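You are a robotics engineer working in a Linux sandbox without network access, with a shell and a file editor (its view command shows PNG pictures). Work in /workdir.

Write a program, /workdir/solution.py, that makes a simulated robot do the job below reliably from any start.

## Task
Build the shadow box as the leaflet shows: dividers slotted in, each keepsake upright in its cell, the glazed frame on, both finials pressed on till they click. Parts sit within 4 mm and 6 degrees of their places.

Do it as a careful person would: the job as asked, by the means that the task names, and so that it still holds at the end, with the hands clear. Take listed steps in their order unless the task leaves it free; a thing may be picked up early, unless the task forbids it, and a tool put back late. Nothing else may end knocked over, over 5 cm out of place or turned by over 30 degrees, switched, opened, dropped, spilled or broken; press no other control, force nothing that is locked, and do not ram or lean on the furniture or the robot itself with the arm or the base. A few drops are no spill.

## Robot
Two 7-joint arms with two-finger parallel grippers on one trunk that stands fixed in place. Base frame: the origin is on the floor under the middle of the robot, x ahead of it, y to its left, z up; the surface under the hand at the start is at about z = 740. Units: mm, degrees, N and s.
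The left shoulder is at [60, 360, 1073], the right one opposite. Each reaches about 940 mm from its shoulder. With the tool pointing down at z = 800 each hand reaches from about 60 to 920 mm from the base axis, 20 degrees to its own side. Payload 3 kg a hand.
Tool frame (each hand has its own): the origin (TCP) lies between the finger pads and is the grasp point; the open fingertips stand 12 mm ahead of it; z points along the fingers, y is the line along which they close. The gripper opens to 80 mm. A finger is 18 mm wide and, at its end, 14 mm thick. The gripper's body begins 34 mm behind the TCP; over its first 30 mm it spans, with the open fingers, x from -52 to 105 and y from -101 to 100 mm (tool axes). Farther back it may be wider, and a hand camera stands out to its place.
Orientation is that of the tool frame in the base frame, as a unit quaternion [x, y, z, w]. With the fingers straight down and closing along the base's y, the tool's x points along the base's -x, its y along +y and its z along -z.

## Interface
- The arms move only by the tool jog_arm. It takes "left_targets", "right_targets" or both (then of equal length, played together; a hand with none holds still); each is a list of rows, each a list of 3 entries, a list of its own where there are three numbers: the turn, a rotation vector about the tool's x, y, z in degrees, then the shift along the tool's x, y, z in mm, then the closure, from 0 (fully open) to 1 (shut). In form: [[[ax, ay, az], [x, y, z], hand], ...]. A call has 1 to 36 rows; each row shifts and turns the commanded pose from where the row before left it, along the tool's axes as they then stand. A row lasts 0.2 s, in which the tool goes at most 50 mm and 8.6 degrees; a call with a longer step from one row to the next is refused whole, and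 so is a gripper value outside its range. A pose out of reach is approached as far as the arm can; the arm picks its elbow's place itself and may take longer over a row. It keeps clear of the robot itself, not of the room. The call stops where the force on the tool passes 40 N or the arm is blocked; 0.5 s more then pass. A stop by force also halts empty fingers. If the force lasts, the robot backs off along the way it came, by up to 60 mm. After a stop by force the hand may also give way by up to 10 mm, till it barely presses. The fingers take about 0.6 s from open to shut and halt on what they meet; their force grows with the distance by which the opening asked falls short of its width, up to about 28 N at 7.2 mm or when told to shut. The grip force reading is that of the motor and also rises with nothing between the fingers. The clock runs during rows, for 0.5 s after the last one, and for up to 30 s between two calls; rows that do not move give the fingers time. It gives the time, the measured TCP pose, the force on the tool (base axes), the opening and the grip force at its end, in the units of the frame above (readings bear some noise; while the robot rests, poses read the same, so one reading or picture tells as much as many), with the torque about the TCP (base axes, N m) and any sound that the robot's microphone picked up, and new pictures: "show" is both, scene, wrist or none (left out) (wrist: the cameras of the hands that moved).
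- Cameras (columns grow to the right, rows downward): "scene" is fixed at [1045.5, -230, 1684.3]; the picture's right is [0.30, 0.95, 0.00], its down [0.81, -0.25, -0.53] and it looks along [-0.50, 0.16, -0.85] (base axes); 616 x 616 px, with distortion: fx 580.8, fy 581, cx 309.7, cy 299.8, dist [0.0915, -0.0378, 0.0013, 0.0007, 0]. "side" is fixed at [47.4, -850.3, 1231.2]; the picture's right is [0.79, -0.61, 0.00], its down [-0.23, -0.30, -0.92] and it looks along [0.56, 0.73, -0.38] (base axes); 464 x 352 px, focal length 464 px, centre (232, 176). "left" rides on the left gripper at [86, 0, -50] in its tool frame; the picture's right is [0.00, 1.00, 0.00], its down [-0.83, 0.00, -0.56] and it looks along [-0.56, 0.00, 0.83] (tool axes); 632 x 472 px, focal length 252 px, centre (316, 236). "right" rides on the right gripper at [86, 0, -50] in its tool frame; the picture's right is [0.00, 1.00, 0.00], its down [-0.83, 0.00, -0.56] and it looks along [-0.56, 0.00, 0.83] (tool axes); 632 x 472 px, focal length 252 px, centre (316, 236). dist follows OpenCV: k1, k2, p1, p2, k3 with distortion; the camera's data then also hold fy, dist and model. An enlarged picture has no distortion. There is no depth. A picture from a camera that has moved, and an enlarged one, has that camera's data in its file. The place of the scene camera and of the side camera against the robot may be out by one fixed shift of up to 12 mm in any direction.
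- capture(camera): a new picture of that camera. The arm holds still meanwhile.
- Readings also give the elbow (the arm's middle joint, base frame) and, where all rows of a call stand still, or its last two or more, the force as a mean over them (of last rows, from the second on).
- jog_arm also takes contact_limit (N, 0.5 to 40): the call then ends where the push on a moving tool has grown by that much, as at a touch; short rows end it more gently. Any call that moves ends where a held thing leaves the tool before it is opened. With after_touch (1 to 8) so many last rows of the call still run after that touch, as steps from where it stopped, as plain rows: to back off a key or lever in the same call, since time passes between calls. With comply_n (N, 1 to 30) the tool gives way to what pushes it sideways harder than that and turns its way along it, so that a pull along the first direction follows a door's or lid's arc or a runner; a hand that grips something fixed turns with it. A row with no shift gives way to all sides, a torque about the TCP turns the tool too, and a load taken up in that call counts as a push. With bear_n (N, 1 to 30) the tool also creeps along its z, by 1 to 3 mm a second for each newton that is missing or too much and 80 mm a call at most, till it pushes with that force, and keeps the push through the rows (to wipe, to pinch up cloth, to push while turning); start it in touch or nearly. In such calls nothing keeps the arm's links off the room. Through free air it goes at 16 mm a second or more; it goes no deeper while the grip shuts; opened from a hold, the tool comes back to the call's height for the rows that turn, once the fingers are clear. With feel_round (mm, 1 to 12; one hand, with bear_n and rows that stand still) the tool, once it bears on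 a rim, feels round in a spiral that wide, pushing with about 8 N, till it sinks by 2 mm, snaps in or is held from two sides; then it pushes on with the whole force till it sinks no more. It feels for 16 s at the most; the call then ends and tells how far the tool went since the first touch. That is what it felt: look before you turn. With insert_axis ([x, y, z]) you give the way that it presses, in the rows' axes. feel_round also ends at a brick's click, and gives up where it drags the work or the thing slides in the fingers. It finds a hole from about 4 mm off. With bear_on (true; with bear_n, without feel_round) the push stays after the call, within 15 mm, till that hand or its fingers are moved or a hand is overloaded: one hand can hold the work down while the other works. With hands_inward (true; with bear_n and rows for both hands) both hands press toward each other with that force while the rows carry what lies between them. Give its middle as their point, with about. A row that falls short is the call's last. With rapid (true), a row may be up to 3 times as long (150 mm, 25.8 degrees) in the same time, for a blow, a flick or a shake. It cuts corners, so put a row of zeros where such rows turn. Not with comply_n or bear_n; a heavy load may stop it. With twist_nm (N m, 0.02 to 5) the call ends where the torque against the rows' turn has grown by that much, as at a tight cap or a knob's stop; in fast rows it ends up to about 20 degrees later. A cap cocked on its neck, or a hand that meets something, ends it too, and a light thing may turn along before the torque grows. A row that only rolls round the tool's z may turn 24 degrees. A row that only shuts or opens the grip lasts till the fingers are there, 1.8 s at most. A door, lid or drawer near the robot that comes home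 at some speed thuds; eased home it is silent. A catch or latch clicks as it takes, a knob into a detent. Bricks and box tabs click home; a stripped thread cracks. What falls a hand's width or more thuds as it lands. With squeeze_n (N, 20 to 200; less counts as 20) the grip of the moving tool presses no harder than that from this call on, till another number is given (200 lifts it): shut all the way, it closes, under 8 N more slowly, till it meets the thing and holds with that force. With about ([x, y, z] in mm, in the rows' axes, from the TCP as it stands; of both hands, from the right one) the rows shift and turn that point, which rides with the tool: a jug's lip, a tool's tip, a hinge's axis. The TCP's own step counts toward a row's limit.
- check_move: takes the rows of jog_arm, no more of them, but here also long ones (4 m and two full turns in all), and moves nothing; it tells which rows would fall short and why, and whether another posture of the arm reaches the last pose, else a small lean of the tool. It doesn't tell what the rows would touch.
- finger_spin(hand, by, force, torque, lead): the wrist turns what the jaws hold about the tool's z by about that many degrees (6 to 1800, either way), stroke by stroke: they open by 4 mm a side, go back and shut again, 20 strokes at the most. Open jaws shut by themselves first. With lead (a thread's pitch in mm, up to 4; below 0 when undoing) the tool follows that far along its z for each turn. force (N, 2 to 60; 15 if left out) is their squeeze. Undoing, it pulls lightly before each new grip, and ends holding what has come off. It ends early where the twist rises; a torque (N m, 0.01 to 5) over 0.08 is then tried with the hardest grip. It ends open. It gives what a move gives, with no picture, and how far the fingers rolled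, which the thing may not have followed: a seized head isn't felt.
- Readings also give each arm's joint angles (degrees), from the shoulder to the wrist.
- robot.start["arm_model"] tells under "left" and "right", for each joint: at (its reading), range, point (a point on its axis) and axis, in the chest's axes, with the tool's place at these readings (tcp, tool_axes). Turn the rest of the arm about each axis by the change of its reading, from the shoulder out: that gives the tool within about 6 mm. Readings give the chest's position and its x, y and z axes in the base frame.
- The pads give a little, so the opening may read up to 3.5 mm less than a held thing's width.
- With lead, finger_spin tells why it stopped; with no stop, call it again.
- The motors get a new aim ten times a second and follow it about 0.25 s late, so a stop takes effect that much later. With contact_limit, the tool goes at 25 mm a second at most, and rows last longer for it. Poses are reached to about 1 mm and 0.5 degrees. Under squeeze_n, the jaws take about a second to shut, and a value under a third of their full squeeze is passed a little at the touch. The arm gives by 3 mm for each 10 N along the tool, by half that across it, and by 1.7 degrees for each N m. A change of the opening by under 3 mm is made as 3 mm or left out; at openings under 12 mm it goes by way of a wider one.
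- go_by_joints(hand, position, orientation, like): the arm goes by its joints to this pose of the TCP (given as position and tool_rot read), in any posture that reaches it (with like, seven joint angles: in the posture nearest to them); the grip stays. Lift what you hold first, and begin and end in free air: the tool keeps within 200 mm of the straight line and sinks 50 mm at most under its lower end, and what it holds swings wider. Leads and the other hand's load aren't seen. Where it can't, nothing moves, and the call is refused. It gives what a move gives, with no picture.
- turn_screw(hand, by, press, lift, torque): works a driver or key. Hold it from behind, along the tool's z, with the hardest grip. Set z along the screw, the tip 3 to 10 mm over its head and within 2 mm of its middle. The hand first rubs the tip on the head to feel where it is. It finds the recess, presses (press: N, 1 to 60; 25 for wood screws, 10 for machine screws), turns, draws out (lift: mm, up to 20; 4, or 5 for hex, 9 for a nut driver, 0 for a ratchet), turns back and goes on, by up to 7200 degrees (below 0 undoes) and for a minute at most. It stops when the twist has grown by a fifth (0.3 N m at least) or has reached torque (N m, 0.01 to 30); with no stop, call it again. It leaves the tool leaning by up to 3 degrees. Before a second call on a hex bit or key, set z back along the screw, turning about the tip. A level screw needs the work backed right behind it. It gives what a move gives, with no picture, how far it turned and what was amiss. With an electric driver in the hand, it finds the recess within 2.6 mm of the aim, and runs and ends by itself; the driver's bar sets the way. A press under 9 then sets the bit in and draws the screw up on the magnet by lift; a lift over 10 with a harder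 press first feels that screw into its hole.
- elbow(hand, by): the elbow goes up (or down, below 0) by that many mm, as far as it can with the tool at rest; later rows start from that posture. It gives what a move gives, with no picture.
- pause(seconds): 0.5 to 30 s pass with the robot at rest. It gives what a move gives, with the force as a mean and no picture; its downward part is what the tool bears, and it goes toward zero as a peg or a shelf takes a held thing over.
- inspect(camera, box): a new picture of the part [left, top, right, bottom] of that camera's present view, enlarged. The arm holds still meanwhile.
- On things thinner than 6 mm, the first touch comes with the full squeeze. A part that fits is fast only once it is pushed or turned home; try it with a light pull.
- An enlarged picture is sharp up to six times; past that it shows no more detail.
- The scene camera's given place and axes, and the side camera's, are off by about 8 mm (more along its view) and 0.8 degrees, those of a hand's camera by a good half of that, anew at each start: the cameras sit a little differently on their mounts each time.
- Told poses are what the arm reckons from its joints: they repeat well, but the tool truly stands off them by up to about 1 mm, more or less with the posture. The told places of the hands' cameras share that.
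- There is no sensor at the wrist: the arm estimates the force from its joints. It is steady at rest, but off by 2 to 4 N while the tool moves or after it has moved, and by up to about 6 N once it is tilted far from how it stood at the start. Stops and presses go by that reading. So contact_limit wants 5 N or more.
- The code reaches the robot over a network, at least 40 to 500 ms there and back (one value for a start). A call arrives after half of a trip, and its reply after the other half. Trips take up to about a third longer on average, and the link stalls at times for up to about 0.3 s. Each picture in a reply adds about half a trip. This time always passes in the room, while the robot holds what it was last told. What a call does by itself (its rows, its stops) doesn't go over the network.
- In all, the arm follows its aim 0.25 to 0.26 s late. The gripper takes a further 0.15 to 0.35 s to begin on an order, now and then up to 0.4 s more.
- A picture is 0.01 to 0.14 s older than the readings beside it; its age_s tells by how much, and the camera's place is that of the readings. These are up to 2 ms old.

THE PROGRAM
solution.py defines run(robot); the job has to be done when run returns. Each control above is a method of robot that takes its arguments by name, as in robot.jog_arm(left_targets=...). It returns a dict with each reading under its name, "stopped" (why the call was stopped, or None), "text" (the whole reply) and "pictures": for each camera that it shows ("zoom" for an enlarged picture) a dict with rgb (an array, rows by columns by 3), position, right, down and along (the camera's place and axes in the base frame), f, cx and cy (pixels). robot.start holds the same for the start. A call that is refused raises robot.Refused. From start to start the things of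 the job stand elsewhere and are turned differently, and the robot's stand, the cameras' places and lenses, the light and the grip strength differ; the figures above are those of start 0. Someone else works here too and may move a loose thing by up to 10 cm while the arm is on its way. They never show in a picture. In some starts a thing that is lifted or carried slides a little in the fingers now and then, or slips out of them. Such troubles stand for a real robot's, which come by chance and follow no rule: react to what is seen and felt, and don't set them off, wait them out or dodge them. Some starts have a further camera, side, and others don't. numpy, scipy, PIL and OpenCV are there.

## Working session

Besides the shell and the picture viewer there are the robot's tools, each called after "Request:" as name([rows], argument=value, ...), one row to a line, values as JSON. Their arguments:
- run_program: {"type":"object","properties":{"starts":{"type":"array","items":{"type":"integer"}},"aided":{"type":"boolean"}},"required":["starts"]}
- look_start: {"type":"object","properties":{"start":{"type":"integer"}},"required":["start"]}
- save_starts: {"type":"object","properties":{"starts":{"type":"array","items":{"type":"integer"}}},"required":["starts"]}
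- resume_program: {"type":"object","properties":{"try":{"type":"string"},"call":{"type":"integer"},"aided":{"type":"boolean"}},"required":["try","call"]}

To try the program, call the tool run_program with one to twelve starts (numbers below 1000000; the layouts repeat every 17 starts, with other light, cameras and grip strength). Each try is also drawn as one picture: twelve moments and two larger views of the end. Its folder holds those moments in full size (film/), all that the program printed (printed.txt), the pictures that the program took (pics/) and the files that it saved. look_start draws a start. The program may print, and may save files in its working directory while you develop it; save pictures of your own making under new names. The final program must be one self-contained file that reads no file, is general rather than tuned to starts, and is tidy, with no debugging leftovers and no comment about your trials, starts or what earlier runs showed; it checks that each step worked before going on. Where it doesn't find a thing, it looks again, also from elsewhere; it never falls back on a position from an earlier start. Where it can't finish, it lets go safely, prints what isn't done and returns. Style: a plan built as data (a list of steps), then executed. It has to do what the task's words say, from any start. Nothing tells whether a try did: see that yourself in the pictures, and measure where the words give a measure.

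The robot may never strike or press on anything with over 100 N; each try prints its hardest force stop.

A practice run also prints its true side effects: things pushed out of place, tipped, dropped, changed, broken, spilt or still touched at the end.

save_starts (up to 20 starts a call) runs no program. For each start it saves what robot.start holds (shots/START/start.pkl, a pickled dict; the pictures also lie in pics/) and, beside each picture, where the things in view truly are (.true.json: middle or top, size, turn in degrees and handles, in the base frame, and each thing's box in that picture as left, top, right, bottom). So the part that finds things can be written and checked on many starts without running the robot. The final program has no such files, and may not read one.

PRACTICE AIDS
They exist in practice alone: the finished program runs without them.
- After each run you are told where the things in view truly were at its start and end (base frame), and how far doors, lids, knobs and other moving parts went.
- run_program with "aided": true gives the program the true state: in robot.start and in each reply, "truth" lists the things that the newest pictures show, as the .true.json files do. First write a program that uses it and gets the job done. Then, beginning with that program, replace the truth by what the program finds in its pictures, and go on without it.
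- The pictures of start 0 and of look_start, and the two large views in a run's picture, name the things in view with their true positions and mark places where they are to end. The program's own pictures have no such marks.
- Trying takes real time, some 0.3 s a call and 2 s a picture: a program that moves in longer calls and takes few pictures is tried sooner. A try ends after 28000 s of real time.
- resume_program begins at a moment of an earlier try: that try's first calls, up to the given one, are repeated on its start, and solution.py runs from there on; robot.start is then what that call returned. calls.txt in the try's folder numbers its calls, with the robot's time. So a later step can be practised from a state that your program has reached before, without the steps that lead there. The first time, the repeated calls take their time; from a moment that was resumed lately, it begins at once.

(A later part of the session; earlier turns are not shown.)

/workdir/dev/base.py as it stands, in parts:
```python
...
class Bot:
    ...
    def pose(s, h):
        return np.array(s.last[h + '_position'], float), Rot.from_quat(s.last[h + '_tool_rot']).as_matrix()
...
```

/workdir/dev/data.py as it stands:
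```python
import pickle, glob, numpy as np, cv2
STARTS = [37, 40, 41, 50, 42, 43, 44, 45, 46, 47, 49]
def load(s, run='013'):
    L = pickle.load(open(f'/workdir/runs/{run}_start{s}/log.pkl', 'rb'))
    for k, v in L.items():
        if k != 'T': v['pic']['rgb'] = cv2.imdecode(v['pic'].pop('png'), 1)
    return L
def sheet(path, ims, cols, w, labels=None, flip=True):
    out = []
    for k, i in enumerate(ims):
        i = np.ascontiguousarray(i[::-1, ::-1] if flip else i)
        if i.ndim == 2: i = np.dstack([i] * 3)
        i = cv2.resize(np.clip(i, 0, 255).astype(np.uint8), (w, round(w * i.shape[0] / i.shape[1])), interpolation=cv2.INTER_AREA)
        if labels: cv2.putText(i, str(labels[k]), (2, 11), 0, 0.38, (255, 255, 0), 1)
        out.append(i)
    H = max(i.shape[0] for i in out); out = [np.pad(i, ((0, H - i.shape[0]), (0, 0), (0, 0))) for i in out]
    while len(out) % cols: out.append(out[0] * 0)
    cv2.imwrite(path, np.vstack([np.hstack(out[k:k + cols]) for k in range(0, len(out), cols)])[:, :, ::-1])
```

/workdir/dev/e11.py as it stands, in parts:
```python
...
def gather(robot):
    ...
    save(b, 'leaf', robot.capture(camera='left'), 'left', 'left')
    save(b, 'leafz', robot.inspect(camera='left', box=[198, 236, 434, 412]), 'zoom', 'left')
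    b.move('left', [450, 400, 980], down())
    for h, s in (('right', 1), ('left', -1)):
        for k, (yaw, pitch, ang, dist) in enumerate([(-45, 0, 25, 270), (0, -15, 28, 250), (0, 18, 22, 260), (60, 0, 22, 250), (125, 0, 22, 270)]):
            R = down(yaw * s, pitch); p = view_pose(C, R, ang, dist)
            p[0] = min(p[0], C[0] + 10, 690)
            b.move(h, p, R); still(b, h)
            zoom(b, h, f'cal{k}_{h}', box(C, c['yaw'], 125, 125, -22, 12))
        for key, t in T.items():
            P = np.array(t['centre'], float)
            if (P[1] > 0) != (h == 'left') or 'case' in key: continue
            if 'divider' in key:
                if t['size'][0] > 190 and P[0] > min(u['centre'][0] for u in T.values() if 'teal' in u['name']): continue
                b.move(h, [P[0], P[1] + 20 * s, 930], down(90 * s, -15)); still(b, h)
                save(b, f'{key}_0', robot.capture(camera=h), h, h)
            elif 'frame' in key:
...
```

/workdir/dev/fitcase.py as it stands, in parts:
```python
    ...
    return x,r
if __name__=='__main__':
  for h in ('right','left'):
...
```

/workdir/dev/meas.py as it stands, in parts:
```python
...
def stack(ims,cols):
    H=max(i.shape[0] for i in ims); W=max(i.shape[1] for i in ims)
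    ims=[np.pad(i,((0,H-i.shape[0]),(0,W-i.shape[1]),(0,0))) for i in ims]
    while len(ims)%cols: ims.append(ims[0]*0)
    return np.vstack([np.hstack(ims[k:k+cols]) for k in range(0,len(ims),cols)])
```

View /workdir/view/a.png

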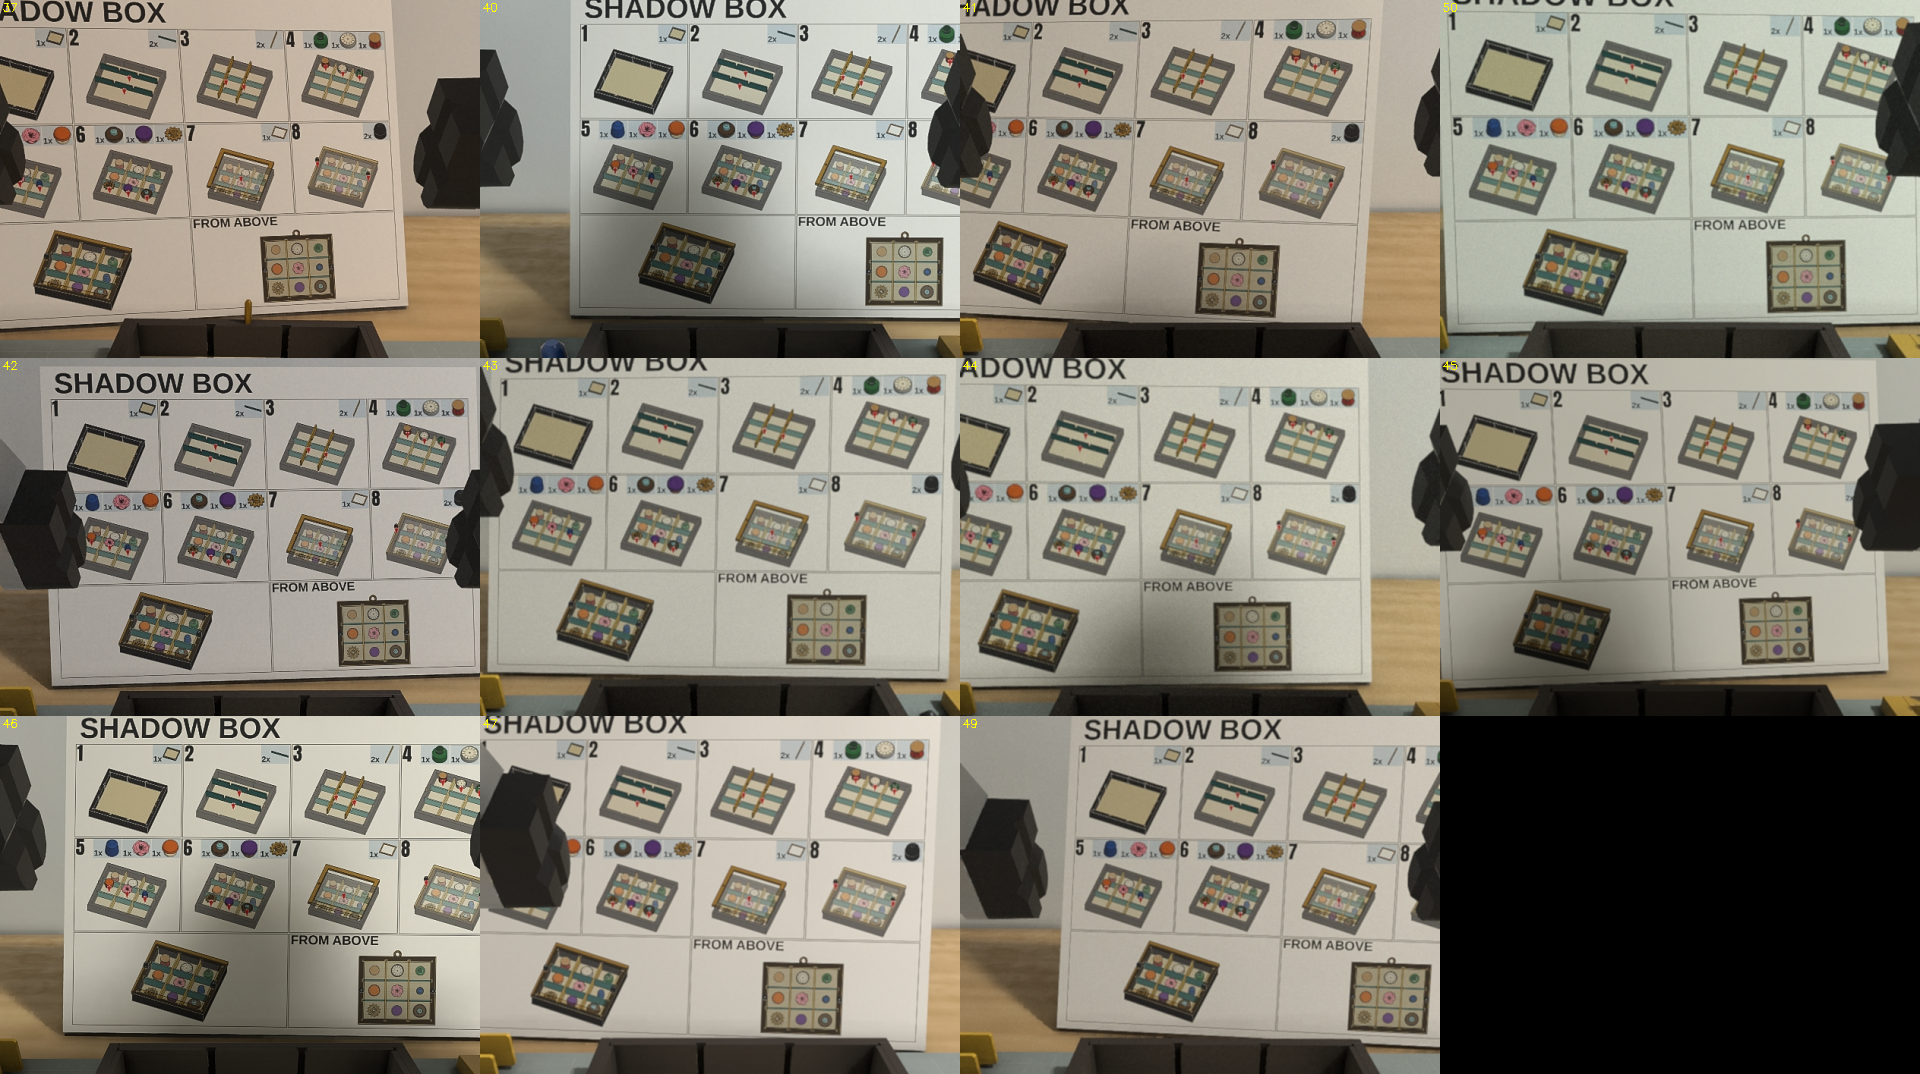

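View /workdir/view/b.png

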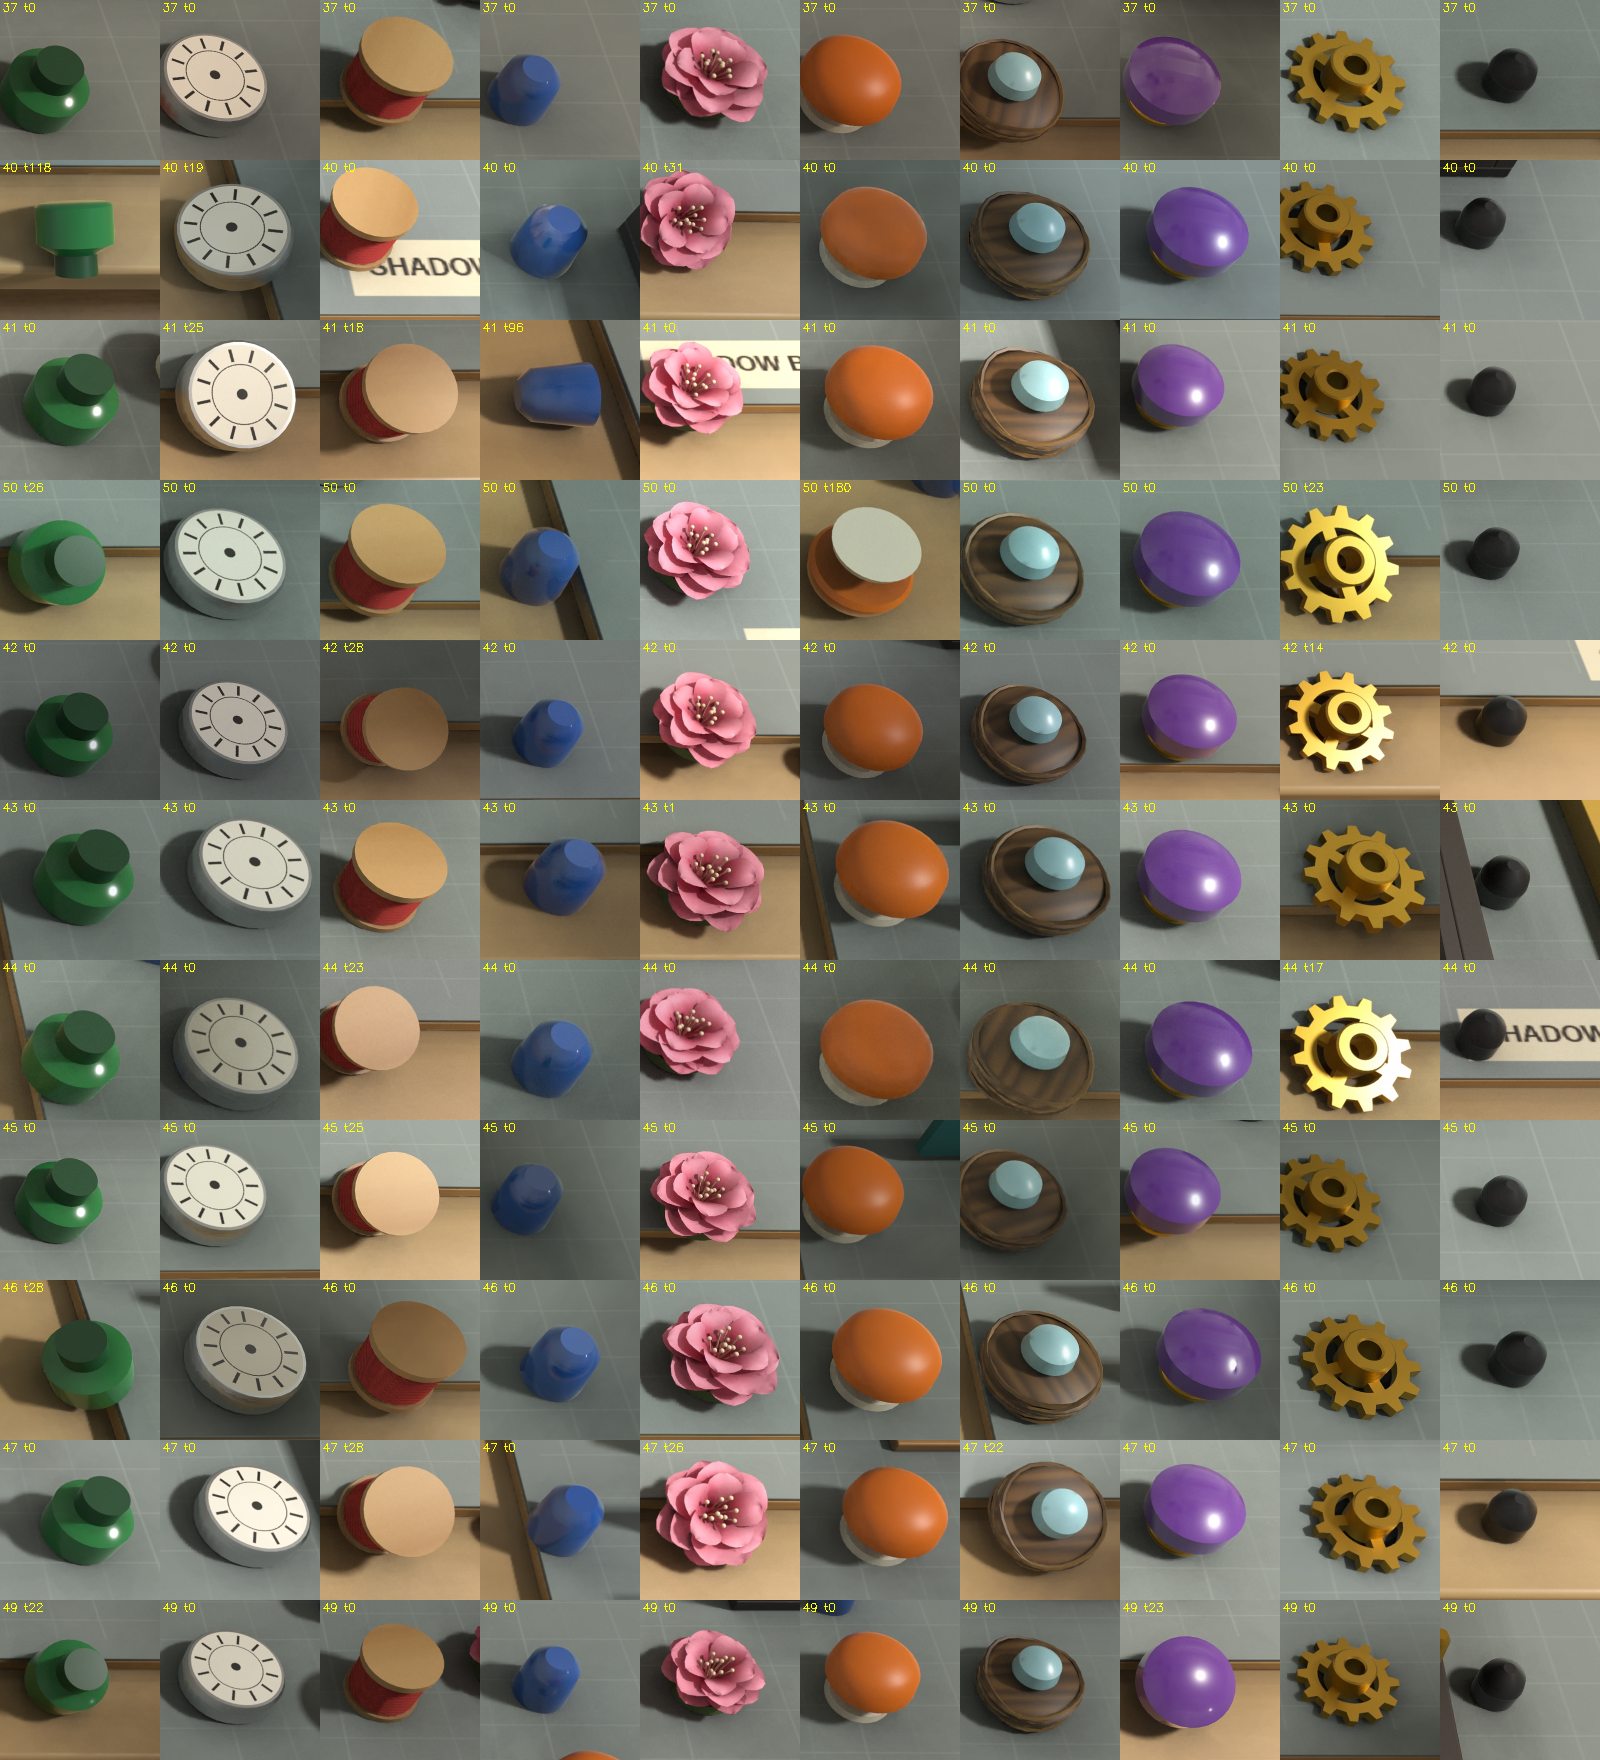

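```bash
cd /workdir && python3 - <<'EOF'
import sys; sys.path.insert(0,'dev')
from data import *
np.set_printoptions(suppress=True,precision=2,linewidth=200)
for s in STARTS:
    L=load(s)
    for h in ('left','right'):
        e=L[f'sv0_{h}']; p=e['pic']; P,R=e['pose']
        print(s,h,{k:v for k,v in p.items() if k not in('rgb','position','right','down','along','age_s','camera')},p['rgb'].shape,R.T@(p['position']-P),R.T@p['along'])
    z=L['cal0_left']['pic']; print('   ',{k:v for k,v in z.items() if k not in('rgb','position','right','down','along')},z['rgb'].shape)
import pickle
for s in range(17):
    d=pickle.load(open(f'shots/{s}/start.pkl','rb'))
    print(s,[(k,v['f'],v['rgb'].shape,'dist' in v) for k,v in d['pictures'].items() if k in('left','right')], d['chest position'])
print(d['arm_model']['left'])
EOF
```

```text
37 left {'f': 252.0, 'cx': 316.0, 'cy': 236.0} (472, 632, 3) [ 86.06   0.52 -49.64] [-0.56 -0.    0.83]
37 right {'f': 252.0, 'cx': 316.0, 'cy': 236.0} (472, 632, 3) [ 86.55   0.88 -49.92] [-0.56 -0.    0.83]
    {'f': 321.8, 'cx': 319.2, 'cy': 301.3, 'age_s': 0.043} (472, 632, 3)
40 left {'f': 252.0, 'cx': 316.0, 'cy': 236.0} (472, 632, 3) [ 85.73  -0.11 -50.2 ] [-0.56 -0.    0.83]
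40 right {'f': 252.0, 'cx': 316.0, 'cy': 236.0} (472, 632, 3) [ 85.97   0.26 -50.08] [-0.56 -0.    0.83]
    {'f': 322.4, 'cx': 316.0, 'cy': 301.9, 'age_s': 0.025} (472, 632, 3)
41 left {'f': 252.0, 'cx': 316.0, 'cy': 236.0} (472, 632, 3) [ 86.23   0.58 -50.47] [-0.56 -0.    0.83]
41 right {'f': 252.0, 'cx': 316.0, 'cy': 236.0} (472, 632, 3) [ 85.54   0.6  -49.27] [-0.56  0.    0.83]
    {'f': 322.4, 'cx': 314.7, 'cy': 301.9, 'age_s': 0.043} (472, 632, 3)
50 left {'f': 252.0, 'cx': 316.0, 'cy': 236.0} (472, 632, 3) [ 85.65  -0.64 -50.06] [-0.56  0.    0.83]
50 right {'f': 252.0, 'cx': 316.0, 'cy': 236.0} (472, 632, 3) [ 85.2   -0.66 -50.14] [-0.56  0.    0.83]
    {'f': 357.2, 'cx': 347.2, 'cy': 334.4, 'age_s': 0.04} (472, 632, 3)
42 left {'f': 252.0, 'cx': 316.0, 'cy': 236.0} (472, 632, 3) [ 86.07  -0.26 -49.91] [-0.56  0.    0.83]
42 right {'f': 252.0, 'cx': 316.0, 'cy': 236.0} (472, 632, 3) [ 86.04  -0.66 -49.96] [-0.56  0.    0.83]
    {'f': 321.8, 'cx': 315.4, 'cy': 301.3, 'age_s': 0.043} (472, 632, 3)
43 left {'f': 252.0, 'cx': 316.0, 'cy': 236.0} (472, 632, 3) [ 85.45  -0.03 -50.26] [-0.56 -0.    0.83]
43 right {'f': 252.0, 'cx': 316.0, 'cy': 236.0} (472, 632, 3) [ 85.41   0.14 -50.33] [-0.56 -0.    0.83]
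    {'f': 322.5, 'cx': 314.7, 'cy': 301.9, 'age_s': 0.029} (472, 632, 3)
44 left {'f': 252.0, 'cx': 316.0, 'cy': 236.0} (472, 632, 3) [ 85.89   0.49 -49.79] [-0.56  0.    0.83]
44 right {'f': 252.0, 'cx': 316.0, 'cy': 236.0} (472, 632, 3) [ 85.59   0.69 -50.46] [-0.56  0.    0.83]
    {'f': 323.1, 'cx': 316.6, 'cy': 302.5, 'age_s': 0.033} (472, 632, 3)
45 left {'f': 252.0, 'cx': 316.0, 'cy': 236.0} (472, 632, 3) [ 86.21  -0.28 -50.22] [-0.56 -0.    0.83]
45 right {'f': 252.0, 'cx': 316.0, 'cy': 236.0} (472, 632, 3) [ 86.38  -0.61 -50.08] [-0.56 -0.    0.83]
    {'f': 323.8, 'cx': 316.0, 'cy': 303.2, 'age_s': 0.129} (472, 632, 3)
46 left {'f': 252.0, 'cx': 316.0, 'cy': 236.0} (472, 632, 3) [ 86.53  -0.3  -50.1 ] [-0.56 -0.    0.83]
46 right {'f': 252.0, 'cx': 316.0, 'cy': 236.0} (472, 632, 3) [ 86.94  -0.62 -50.23] [-0.56  0.    0.83]
    {'f': 321.2, 'cx': 316.0, 'cy': 300.7, 'age_s': 0.112} (472, 632, 3)
47 left {'f': 252.0, 'cx': 316.0, 'cy': 236.0} (472, 632, 3) [ 86.47  -0.47 -50.05] [-0.56  0.    0.83]
47 right {'f': 252.0, 'cx': 316.0, 'cy': 236.0} (472, 632, 3) [ 86.45  -0.7  -50.1 ] [-0.56 -0.    0.83]
    {'f': 323.1, 'cx': 315.4, 'cy': 302.5, 'age_s': 0.021} (472, 632, 3)
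49 left {'f': 252.0, 'cx': 316.0, 'cy': 236.0} (472, 632, 3) [ 83.19  -0.75 -45.55] [-0.56  0.    0.83]
49 right {'f': 252.0, 'cx': 316.0, 'cy': 236.0} (472, 632, 3) [ 86.4   -1.12 -50.17] [-0.56 -0.    0.83]
    {'f': 359.4, 'cx': 346.7, 'cy': 336.5, 'age_s': 0.015} (472, 632, 3)
0 [('right', 252.0, (472, 632, 3), False), ('left', 252.0, (472, 632, 3), False)] [-0.1, -0.0, 1072.9]
1 [('right', 252.0, (472, 632, 3), False), ('left', 252.0, (472, 632, 3), False)] [0.0, 0.1, 1073.0]
2 [('right', 252.0, (472, 632, 3), False), ('left', 252.0, (472, 632, 3), False)] [-0.1, -0.1, 1072.9]
3 [('right', 252.0, (472, 632, 3), False), ('left', 252.0, (472, 632, 3), False)] [0.0, -0.1, 1072.9]
4 [('right', 252.0, (472, 632, 3), False), ('left', 252.0, (472, 632, 3), False)] [0.0, 0.1, 1073.1]
5 [('right', 252.0, (472, 632, 3), False), ('left', 252.0, (472, 632, 3), False)] [0.1, 0.0, 1072.8]
6 [('right', 252.0, (472, 632, 3), False), ('left', 252.0, (472, 632, 3), False)] [-0.0, 0.2, 1073.1]
7 [('right', 252.0, (472, 632, 3), False), ('left', 252.0, (472, 632, 3), False)] [0.0, 0.0, 1073.1]
8 [('right', 252.0, (472, 632, 3), False), ('left', 252.0, (472, 632, 3), False)] [-0.0, -0.2, 1072.9]
9 [('right', 252.0, (472, 632, 3), False), ('left', 252.0, (472, 632, 3), False)] [0.0, 0.0, 1073.0]
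10 [('right', 252.0, (472, 632, 3), False), ('left', 252.0, (472, 632, 3), False)] [-0.1, 0.1, 1072.8]
11 [('right', 252.0, (472, 632, 3), False), ('left', 252.0, (472, 632, 3), False)] [-0.1, 0.0, 1073.0]
12 [('right', 252.0, (472, 632, 3), False), ('left', 252.0, (472, 632, 3), False)] [0.0, -0.3, 1073.0]
13 [('right', 252.0, (472, 632, 3), False), ('left', 252.0, (472, 632, 3), False)] [-0.1, -0.1, 1073.0]
14 [('right', 252.0, (472, 632, 3), False), ('left', 252.0, (472, 632, 3), False)] [0.1, 0.1, 1072.8]
15 [('right', 252.0, (472, 632, 3), False), ('left', 252.0, (472, 632, 3), False)] [-0.0, -0.1, 1073.0]
16 [('right', 252.0, (472, 632, 3), False), ('left', 252.0, (472, 632, 3), False)] [0.1, -0.0, 1073.2]
{'at': [3.12, -20.19, 4.18, 141.07, 1.59, 59.13, 6.17], 'range': [[-164.0, 164.0], [-99.0, 99.0], [-164.0, 164.0], [6.0, 174.0], [-164.0, 164.0], [-33.0, 179.0], [-209.0, 119.0]], 'point': [[60.0, 360.0, 0.0], [60.0, 360.0, 0.0], [-48.9, 365.9, 296.6], [27.9, 355.7, 325.0], [397.3, 313.3, 198.4], [397.3, 313.3, 198.4], [484.7, 303.9, 91.4]], 'axis': [[0.0, 0.0, -1.0], [0.0545, 0.9985, 0.0], [0.3446, -0.0188, -0.9385], [0.1226, 0.9921, 0.0252], [-0.8529, 0.0924, 0.5138], [0.1085, 0.9941, 0.0014], [0.0007, -0.0015, 1.0]], 'slides': [False, False, False, False, False, False, False], 'tcp': [484.6, 304.0, -8.6], 'tool_axes': [[-1.0, 0.001, 0.0007], [0.001, 1.0, 0.0015], [-0.0007, 0.0015, -1.0]]}
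```

```bash
mkdir -p /workdir/src && cd /workdir && cat > src/p0_head.py <<'EOF'
import itertools
import math
from dataclasses import dataclass

import cv2
import numpy as np
from scipy.ndimage import map_coordinates, uniform_filter1d
from scipy.optimize import minimize
from scipy.spatial.transform import Rotation

EOF
cat > src/p2_geometry.py <<'EOF'
# ---------------------------------------------------------------- geometry

X, Y, Z = np.eye(3)


def unit(vector):
    return np.asarray(vector, float) / max(np.linalg.norm(vector), 1e-9)


def turn(vector):
    """The rotation matrix of a rotation vector in degrees."""
    return cv2.Rodrigues(np.radians(np.asarray(vector, float)))[0]


def angle_between(a, b):
    return math.degrees(math.acos(np.clip(unit(a) @ unit(b), -1, 1)))


def swing(a, b):
    """The rotation vector that takes direction a to direction b by the shortest way."""
    axis = np.cross(a, b)
    return (unit(axis) if np.linalg.norm(axis) > 1e-9 else X) * angle_between(a, b)


def wrapped(angle, middle=0.0, period=360.0):
    return (angle - middle + period / 2) % period - period / 2 + middle


def corners(xs, ys, zs):
    return np.array(list(itertools.product(xs, ys, zs)), float)


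class Pose:
    """A rigid placement. Calling it maps points, `@` chains two of them."""

    def __init__(self, p=(0, 0, 0), R=np.eye(3)):
        self.p, self.R = np.array(p, float), R

    @classmethod
    def level(cls, x, y, z, yaw):
        return cls((x, y, z), turn(Z * yaw))

    def __call__(self, points):
        return np.asarray(points, float) @ self.R.T + self.p

    def __matmul__(self, other):
        return Pose(self(other.p), self.R @ other.R)

    @property
    def inverse(self):
        return Pose(-self.p @ self.R, self.R.T)

    @property
    def yaw(self):
        return math.degrees(math.atan2(self.R[1, 0], self.R[0, 0]))

    @property
    def tilt(self):
        return angle_between(self.R[:, 2], Z)

    def shifted(self, shift):
        return Pose(self.p + shift, self.R)

    def at_height(self, z):
        return Pose((*self.p[:2], z), self.R)

    def nudged(self, change):
        """Shifted (first three numbers) and turned (last three) in its own axes."""
        return self @ Pose(change[:3], turn(change[3:]))


def pointing_down(yaw=0.0, lean=0.0):
    """Tool axes with the fingers down; with lean they point ahead, away from the camera's side."""
    return turn(Z * yaw) @ turn(Y * -lean) @ np.diag([-1.0, 1.0, -1.0])


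EOF
cat > src/p3_vision.py <<'EOF'
# ---------------------------------------------------------------- pictures


def ramp(values, zero, one):
    return np.clip((values - zero) / (one - zero), 0, 1)


def fill_hull(image, pixels, value):
    hull = cv2.convexHull(np.clip(pixels * 16, -1e6, 1e6).round().astype(np.int32))
    cv2.fillConvexPoly(image, hull, value, shift=4)


class View:
    """A picture of a hand's camera, together with where that hand stood."""

    def __init__(self, picture, arm):
        self.arm, self.tool, self.opening = arm, arm.measured, arm.opening
        u, _, v = np.linalg.svd(np.stack([picture[k] for k in ('right', 'down', 'along')], 1))
        self.told = Pose(picture['position'], u @ v)
        self.f = picture['f']
        self.centre = np.array([picture['cx'], picture['cy']]) - 0.5
        self.raw = cv2.GaussianBlur(picture['rgb'].astype(np.float32), (0, 0), 0.7)
        self.size = np.array(self.raw.shape[1::-1])

    @property
    def camera(self):
        return self.told @ self.arm.mount

    @property
    def rgb(self):
        return self.raw * self.arm.white_balance

    def project(self, points, camera=None):
        seen = (camera or self.camera).inverse(points)
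        return seen[..., :2] / np.maximum(seen[..., 2:], 1.0) * self.f + self.centre

    def sample(self, image, pixels):
        """Values of a one-channel image at these pixels; NaN outside it."""
        return map_coordinates(image, [pixels[..., 1], pixels[..., 0]], order=1, cval=np.nan)

    def clear_of(self, hulls=()):
        """1 where neither the gripper nor one of these convex bodies is in the way, else NaN."""
        clear = np.ones(self.raw.shape[:2], np.float32)
        inner = self.opening / 2 - 1
        fingers = [[*corners((-10, 10), (side * inner, side * (inner + 17)), (-6, 13)),
                    *corners((-13, 13), (side * (inner + 8), side * (inner + 52)), (-36,))]
                   for side in (-1, 1)]
        palm = corners((-52, 24), (-101, 101), (-34, -40))
        for hull in [*map(self.tool, fingers), self.tool(palm), *hulls]:
            if self.camera.inverse(hull)[:, 2].max() > 1:
                fill_hull(clear, self.project(hull), np.nan)
        return clear

    def surroundings(self, distance):
        """The typical brightness within some 40 mm of each pixel, for things at this distance."""
        shrink = min(1.0, distance / self.f / 4)
        small = cv2.resize(self.raw.max(2), None, fx=shrink, fy=shrink, interpolation=cv2.INTER_AREA)
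        return cv2.resize(cv2.medianBlur(small.astype(np.uint8), 21).astype(np.float32), tuple(self.size))


# ---------------------------------------------------------------- straight-edged things


def box_edges(half, heights, eye, inward=False):
    """The four edges of an upright box that bound it as seen from `eye`: (start, end, outward)."""
    edges = []
    for across, side in itertools.product((0, 1), (-1, 1)):
        out, along = np.eye(3)[across] * side, np.eye(3)[1 - across]
        faces_eye = (eye @ out > half[across]) != inward
        middle = out * half[across] + Z * heights[0 if faces_eye else 1]
        reach = along * half[1 - across] * (0.8 if inward else 0.9)
        edges.append((middle - reach, middle + reach, -out if inward else out))
    return edges


class EdgePoints:
    """Points of a model's edges, each with the pixel where a view shows that edge."""

    def __init__(self, view, pose, edges, tint, reach):
        start, end, outward = (np.array(part)[:, None] for part in zip(*edges))
        points = start + (end - start) * np.linspace(0, 1, 30)[:, None]
        pixels = view.project(pose(points))
        along = view.project(pose(points + (end - start) * 1e-3)) - pixels
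        normals = along[..., ::-1] * (-1, 1) / (np.linalg.norm(along, axis=2, keepdims=True) + 1e-9)
        normals *= np.sign(((view.project(pose(points + outward)) - pixels) * normals).sum(2))[..., None]
        scale = view.f / np.linalg.norm(pose(points) - view.camera.p, axis=2)
        steps = np.linspace(-1, 1, 41) * np.maximum(reach * scale, 2.5)[..., None]
        rays = pixels[:, :, None] + normals[:, :, None] * steps[..., None]
        width = np.maximum(steps[..., 1:2, None] - steps[..., :1, None], 0.75) * normals[:, :, None]
        image = view.rgb @ np.float32(tint) * view.clear_of()
        fall = np.nan_to_num(view.sample(image, rays - width) - view.sample(image, rays + width))
        contrast = fall / (np.nan_to_num(view.sample(view.rgb.mean(2), rays)) + 25)
        votes = uniform_filter1d(np.minimum(contrast, 0.6), 9 if reach > 2 else 3, axis=1)
        best = np.clip(votes.argmax(2), 1, 39)[..., None]
        near = np.abs(np.arange(41) - best) * (steps[..., 1:2] - steps[..., :1]) <= 1.6
        weights = np.maximum(fall, 0) ** 2 * near + 1e-9
        offsets = (weights * steps).sum(2) / weights.sum(2)
        self.visible = np.isfinite(view.sample(image, pixels))
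        found = self.visible & (np.take_along_axis(contrast, best, 2)[..., 0] > 0.025)
        self.view, self.points, self.normals = view, points[found], normals[found]
        self.pixels = (pixels + normals * offsets[..., None])[found]
        self.scale = scale[found]

    def errors(self, pose, camera=None):
        """By how many mm each point misses its edge."""
        gap = self.view.project(pose(self.points), camera) - self.pixels
        return (gap * self.normals).sum(1) / self.scale


def least_squares(errors, start, leeway, tolerance):
    """Robust Gauss-Newton; `leeway` is how far each number is expected to lie from zero."""
    x, leeway = np.array(start, float), np.array(leeway, float)
    for _ in range(5):
        r = errors(x)
        J = np.stack([(errors(x + step) - r) / 1e-3 for step in np.eye(len(x)) * 1e-3], 1)
        weighted = J.T / (1 + (r / tolerance) ** 2) ** 2 / 30 / tolerance ** 2
        x -= np.linalg.solve(weighted @ J + np.diag(leeway ** -2), weighted @ r + x / leeway ** 2)
    return x


def narrowing(reach):
    return [r for r in (14, 9, 5, 3) if r <= reach] + [1.8, 1.2, 1.2]


def agreement(found, errors):
    """The share of the visible edge points that lie where the model has them."""
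    return (np.abs(errors) < 0.6).sum() / max(sum(f.visible.sum() for f in found), 30)


def fit_edges(kind, pose, views, reach, leeway=(20, 20, 0.01, 0.01, 0.01, 10)):
    """The pose near this one that lays the kind's edges on those in the views, and how well."""
    change = np.zeros(6)
    for span in narrowing(reach):
        now = pose.nudged(change)
        found = [EdgePoints(v, now, kind.edges(now.inverse(v.camera.p)), kind.tint, span) for v in views]

        def errors(x):
            return np.concatenate([f.errors(pose.nudged(x)) for f in found])

        change = least_squares(errors, change, leeway, span / 2.5)
    return pose.nudged(change), agreement(found, errors(change))


def calibrate(arm, case, views):
    """Find the camera's true seat on the hand from views of the empty case; gives the case's pose."""
    case, x = case.at_height(MAT_Z), np.zeros(12)
    leeway = [4, 4, 4, 0.5, 0.5, 0.5, 30, 30, 0.5, 0.01, 0.01, 10]
    for span in [14, *narrowing(14)]:
        arm.mount, now = Pose().nudged(x[:6]), case.nudged(x[6:])
        found = [EdgePoints(v, now, CASE.edges(now.inverse(v.camera.p), empty=True), CASE.tint, span)
                 for v in views]

        def errors(y):
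            return np.concatenate([f.errors(case.nudged(y[6:]), f.view.told.nudged(y[:6])) for f in found])

        x = least_squares(errors, x, leeway, span / 2.5)
    arm.mount = Pose().nudged(x[:6])
    return case.nudged(x[6:]), agreement(found, errors(x))


# ---------------------------------------------------------------- searching the table


class Map:
    """A horizontal grid onto which views are laid, to look for shapes by their true size."""

    def __init__(self, low, high, step):
        self.step = step
        axes = [np.arange(a, b, step) for a, b in zip(low, high)]
        self.xy = np.stack(np.meshgrid(*axes, indexing='ij'), -1)

    def lay(self, view, image, z):
        points = np.dstack([self.xy, np.full(self.xy.shape[:2], z)])
        pixels = view.project(points).astype(np.float32)
        return cv2.remap(image.astype(np.float32), pixels, None, cv2.INTER_LINEAR, borderValue=np.nan)

    def stencil(self, radius, yaw=0.0):
        """The coordinates, in axes turned by yaw, of the cells round a point."""
        span = np.arange(-math.ceil(radius / self.step), math.ceil(radius / self.step) + 1) * self.step
        return np.stack(np.meshgrid(span, span, indexing='ij'), -1) @ turn(Z * yaw)[:2, :2]

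    @staticmethod
    def mean_under(layers, shape):
        """At each cell, the layers' mean under the shape, and how much of the shape they saw."""
        kernel = (shape / shape.sum()).astype(np.float32)
        total = cv2.filter2D(np.nansum(layers, 0), -1, kernel, borderType=cv2.BORDER_CONSTANT)
        seen = cv2.filter2D(np.isfinite(layers).sum(0).astype(np.float32), -1, kernel,
                            borderType=cv2.BORDER_CONSTANT)
        return total / np.maximum(seen, 0.8), seen

    def peaks(self, score, count, apart):
        score = score.copy()
        for _ in range(count):
            cell = np.unravel_index(score.argmax(), score.shape)
            yield float(score[cell]), cell
            score[np.linalg.norm(self.xy - self.xy[cell], axis=2) < apart] = -np.inf


def seek_outline(grid, layers, half, band, yaws, count=1):
    """Best places (score, x, y, yaw) of a rectangular band that stands out from what is beside it."""
    scores = []
    for yaw in yaws:
        depth = (np.array(half) - np.abs(grid.stencil(math.hypot(*half) + 20, yaw))).min(2)
        on = grid.mean_under(layers, (depth >= 0) & (depth <= band))[0]
        flanks = [(depth < -5) & (depth > -16), (depth > band + 12) & (depth < band + 30)]
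        scores.append(on - np.max([grid.mean_under(layers, f)[0] for f in flanks if f.any()], 0))
    best = np.argmax(scores, 0)
    return [(score, *grid.xy[cell], yaws[best[cell]]) for score, cell in grid.peaks(np.max(scores, 0), count, 25)]


EOF
cat > dev/t_case.py <<'EOF'
import sys, time; sys.path.insert(0,'dev')
from data import *
exec(''.join(open(f'src/{n}.py').read() for n in ('p0_head','p2_geometry','p3_vision')))
np.set_printoptions(suppress=True,precision=2,linewidth=200)
MAT_Z=748.0
class CASE:
    tint=(-1/3,)*3
    def edges(eye,empty=False):
        return box_edges((109,97),(0,34),eye)+(box_edges((97,85),(6,34),eye,True) if empty else [])
class A:
    def __init__(s): s.mount=Pose(); s.white_balance=np.ones(3,np.float32)
def view(e,arms):
    a=arms[e['hand']]; p=e['pic']; a.opening=e['width']
    R=np.stack([p['right'],p['down'],p['along']],1); C=Pose((86,0,-50),np.array([[0,1,0],[-.8290,0,-.5592],[-.5592,0,.8290]]).T)
    a.measured=Pose(p['position'],R)@C.inverse
    return View(p,a)
if __name__=='__main__':
  ims=[]; out={}
  for s in STARTS:
    L=load(s); arms={'left':A(),'right':A()}
    sv=[view(L[k],arms) for k in L if k.startswith('sv')]
    t=time.time(); grid=Map((200,-650),(900,650),4)
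    layers=[grid.lay(v,ramp(v.rgb.max(2)/np.median(v.rgb.max(2)),0.75,0.45)*v.clear_of(),MAT_Z+25) for v in sv]
    c=seek_outline(grid,layers,(109,97),12,range(0,180,4),2)
    tr=[t for t in L['T'].values() if 'case' in t['name']][0]; C=np.array(tr['centre'][:2])-turn(Z*tr['yaw'])[:2,1]*9.5
    print(s,np.array(c[0]),round(c[1][0],2),'true',C,tr['yaw'],'%.1fs'%(time.time()-t))
    for h in arms:
        t=time.time()
        vs=[view(L[f'cal{k}_{h}'],arms) for k in range(5)]
        P,q=calibrate(arms[h],Pose.level(c[0][1],c[0][2],MAT_Z,c[0][3]),vs)
        m=arms[h].mount
        per=[fit_edges(CASE,P,[v],3) for v in vs]
        print('   ',h,P.p-[*C,748],round(wrapped(P.yaw-tr['yaw'],0,180),2),'q',round(q,2),'mount',m.p,np.degrees(cv2.Rodrigues(m.R)[0].ravel()),'perview',np.array([np.linalg.norm(a.p-P.p) for a,b in per]),np.array([b for a,b in per]),'%.1fs'%(time.time()-t))
        out[s,h]=(m.p,m.R,P.p,P.R)
    ims.append(sv[0].rgb*np.nan_to_num(sv[0].clear_of(),nan=.4)[...,None])
  pickle.dump(out,open('dev/cal.pkl','wb'))
  sheet('view/a.png',ims[:6],3,600)
EOF
python3 dev/t_case.py
```

```text
37 [  0.41 628.   -66.     0.  ] 0.26 true [639.17 -70.5 ] 179.0 0.9s
    left [-0.13 -0.01 -0.19] -0.17 q 0.73 mount [-3.7   2.21 -3.06] [ 0.1  -0.37 -0.13] perview [0.38 0.15 0.43 0.66 0.39] [0.86 0.82 0.76 0.72 0.48] 0.7s
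    right [0.27 1.23 0.15] 0.17 q 0.57 mount [ 1.19 -0.62  2.61] [ 0.09 -0.03 -0.13] perview [1.16 0.12 0.16 0.06 0.72] [0.56 0.49 0.58 0.49 0.49] 0.7s
40 [  0.4 500.  -42.   92. ] 0.31 true [490.5 -50. ] -90.0 0.8s
    left [ 0.66 -0.75  0.04] -0.36 q 0.76 mount [0.88 0.04 1.68] [0.15 0.04 0.1 ] perview [0.05 0.14 0.16 0.23 0.39] [0.97 0.82 0.87 0.76 0.5 ] 0.7s
    right [0.79 0.26 0.02] -0.1 q 0.59 mount [-3.62 -3.98 -7.2 ] [ 0.38 -0.4  -0.31] perview [1.18 0.11 0.22 0.22 0.69] [0.66 0.53 0.53 0.5  0.49] 0.7s
41 [  0.43 588.     2.    88.  ] 0.28 true [590.5  -0. ] -90.0 0.8s
    left [-0.38  0.82 -0.02] 0.12 q 0.61 mount [ 0.62 -0.32  5.2 ] [0.17 0.08 0.11] perview [0.26 0.17 1.28 0.35 0.26] [0.7  0.54 0.58 0.62 0.51] 0.7s
    right [ 0.09  0.85 -0.09] 0.13 q 0.52 mount [  0.    -0.85 -11.71] [ 0.32 -0.08 -0.19] perview [0.54 0.24 0.72 0.44 0.65] [0.62 0.45 0.53 0.5  0.5 ] 0.8s
50 [  0.43 740.    42.     0.  ] 0.28 true [740.5  50. ] -90.0 0.9s
    left [ 1.96 -7.16 -0.07] -89.6 q 0.26 mount [ 1.85  1.31 -2.62] [ 0.    0.17 -0.12] perview [3.55 1.14 0.9  4.07 0.36] [0.5  0.38 0.33 0.48 0.44] 0.7s
    right [ 12.64 -11.18   0.07] -89.94 q 0.39 mount [-1.74 -1.57 -2.31] [-0.16 -0.19  0.08] perview [0.74 0.2  0.27 0.17 0.08] [0.51 0.49 0.47 0.55 0.53] 0.7s
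42 [  0.45 628.   -50.    92.  ] 0.27 true [640.5 -50. ] -90.0 0.8s
    left [-1.19 -1.04 -0.31] 0.23 q 0.71 mount [  4.75   4.86 -10.91] [-0.04  0.18  0.05] perview [0.66 0.49 1.23 0.76 0.43] [0.7  0.68 0.67 0.63 0.49] 0.8s
    right [-0.47 -0.36 -0.08] 0.04 q 0.59 mount [ 2.67  1.41 -9.18] [-0.08  0.14 -0.14] perview [1.08 0.25 0.55 0.04 0.73] [0.49 0.52 0.51 0.49 0.5 ] 0.8s
43 [  0.28 644.    -2.     0.  ] 0.26 true [639.5  -0. ] -90.0 0.9s
    left [10.5   4.49  0.01] 89.71 q 0.21 mount [ 2.45 -1.23  1.38] [0.08 0.16 0.05] perview [1.45 0.84 1.85 2.37 3.28] [0.28 0.46 0.38 0.19 0.18] 0.8s
    right [10.06  9.68 -0.02] -89.86 q 0.3 mount [ 1.55 -0.   -0.67] [-0.03  0.01  0.05] perview [1.11 0.95 0.42 4.57 0.36] [0.39 0.53 0.46 0.52 0.49] 0.8s
44 [  0.39 536.    10.    92.  ] 0.27 true [539.5  -0. ] -90.0 0.9s
    left [1.44 0.99 0.02] -0.41 q 0.63 mount [-2.06  3.48 10.17] [-0.17  0.03 -0.01] perview [0.22 0.2  0.1  1.12 0.93] [0.69 0.76 0.57 0.69 0.57] 0.8s
    right [1.3  1.8  0.04] 0.25 q 0.55 mount [-3.82 -1.52 -5.26] [-0.22 -0.4  -0.19] perview [1.29 0.15 0.64 0.13 0.64] [0.58 0.54 0.49 0.49 0.5 ] 0.8s
45 [  0.43 540.   -46.    88.  ] 0.31 true [540.5 -50. ] -90.0 0.9s
    left [-1.67 -0.22 -0.06] 0.24 q 0.6 mount [-2.93 -0.55 -5.63] [ 0.13 -0.12 -0.1 ] perview [0.16 0.07 0.75 0.65 1.25] [0.48 0.55 0.5  0.47 0.53] 0.8s
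    right [-0.18 -0.64 -0.08] -0.32 q 0.77 mount [ 1.45  1.1  -7.96] [0.17 0.13 0.01] perview [0.57 0.16 0.1  0.16 0.34] [0.78 0.78 0.77 0.99 0.73] 0.8s
46 [  0.37 492.     2.    92.  ] 0.26 true [490.5  -0. ] -90.0 0.9s
    left [-0.43  0.17  0.04] 0.12 q 0.8 mount [ 3.04 -0.09  6.32] [-0.17 -0.15  0.04] perview [0.16 0.09 0.21 0.17 0.52] [1.   0.92 0.94 0.82 0.62] 0.7s
    right [-0.99 -0.44 -0.  ] -0.07 q 0.69 mount [-0.57 -1.55  9.41] [ 0.18  0.08 -0.2 ] perview [0.42 0.24 0.38 0.18 0.31] [0.77 0.82 0.91 0.99 0.75] 0.8s
47 [  0.36 692.   -10.     0.  ] 0.32 true [689.5  -0. ] -90.0 0.9s
    left [ 0.49 -3.6   0.01] 89.78 q 0.24 mount [-3.39 -0.82 -1.02] [-0.01 -0.36 -0.09] perview [3.78 4.64 0.54 0.63 1.38] [0.47 0.25 0.27 0.25 0.34] 0.7s
    right [ 11.54 -13.36   0.02] 89.67 q 0.36 mount [ 0.08 -0.87  0.68] [ 0.16  0.09 -0.14] perview [0.25 0.15 0.58 0.   0.25] [0.5  0.51 0.53 0.53 0.55] 0.8s
49 [  0.47 720.   -46.    92.  ] 0.29 true [740.5 -50. ] -90.0 0.9s
    left [-4.24 -0.05  0.02] -0.26 q 0.23 mount [ 1.67 -0.25 -2.  ] [-0.06  0.14  0.  ] perview [1.38 1.28 3.37 4.81 2.78] [0.44 0.31 0.38 0.47 0.55] 0.7s
    right [-0.65 -0.69  0.02] -0.06 q 0.78 mount [-1.77  2.44 -0.48] [0.18 0.17 0.03] perview [0.26 0.19 0.19 0.18 0.14] [0.76 0.83 0.82 0.99 1.  ] 0.7s
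```

```bash
cd /workdir && cat > dev/t_v.py <<'EOF'
exec(open('dev/t_case.py').read().split("if __name__")[0])
cal=pickle.load(open('dev/cal.pkl','rb'))
ims=[]
for s,h,k in [(41,'right',0),(41,'right',1),(41,'right',4),(46,'left',0),(44,'right',3),(42,'right',2)]:
    L=load(s); arms={'left':A(),'right':A()}
    arms[h].mount=Pose(*cal[s,h][:2]); P=Pose(*cal[s,h][2:])
    v=view(L[f'cal{k}_{h}'],arms)
    f=EdgePoints(v,P,CASE.edges(P.inverse(v.camera.p),True),CASE.tint,3)
    im=(v.rgb/255)**.6*255*np.nan_to_num(v.clear_of(),nan=.6)[...,None]; im=np.ascontiguousarray(im.astype(np.uint8))
    for a,b in zip(v.project(P(f.points)),f.pixels):
        cv2.circle(im,tuple(int(x) for x in a.round()),1,(255,0,0),-1); cv2.circle(im,tuple(int(x) for x in b.round()),1,(0,255,0),-1)
    ims.append(im)
sheet('view/a.png',ims,3,632)
EOF
python3 dev/t_v.py
```

```text
(no output)
```

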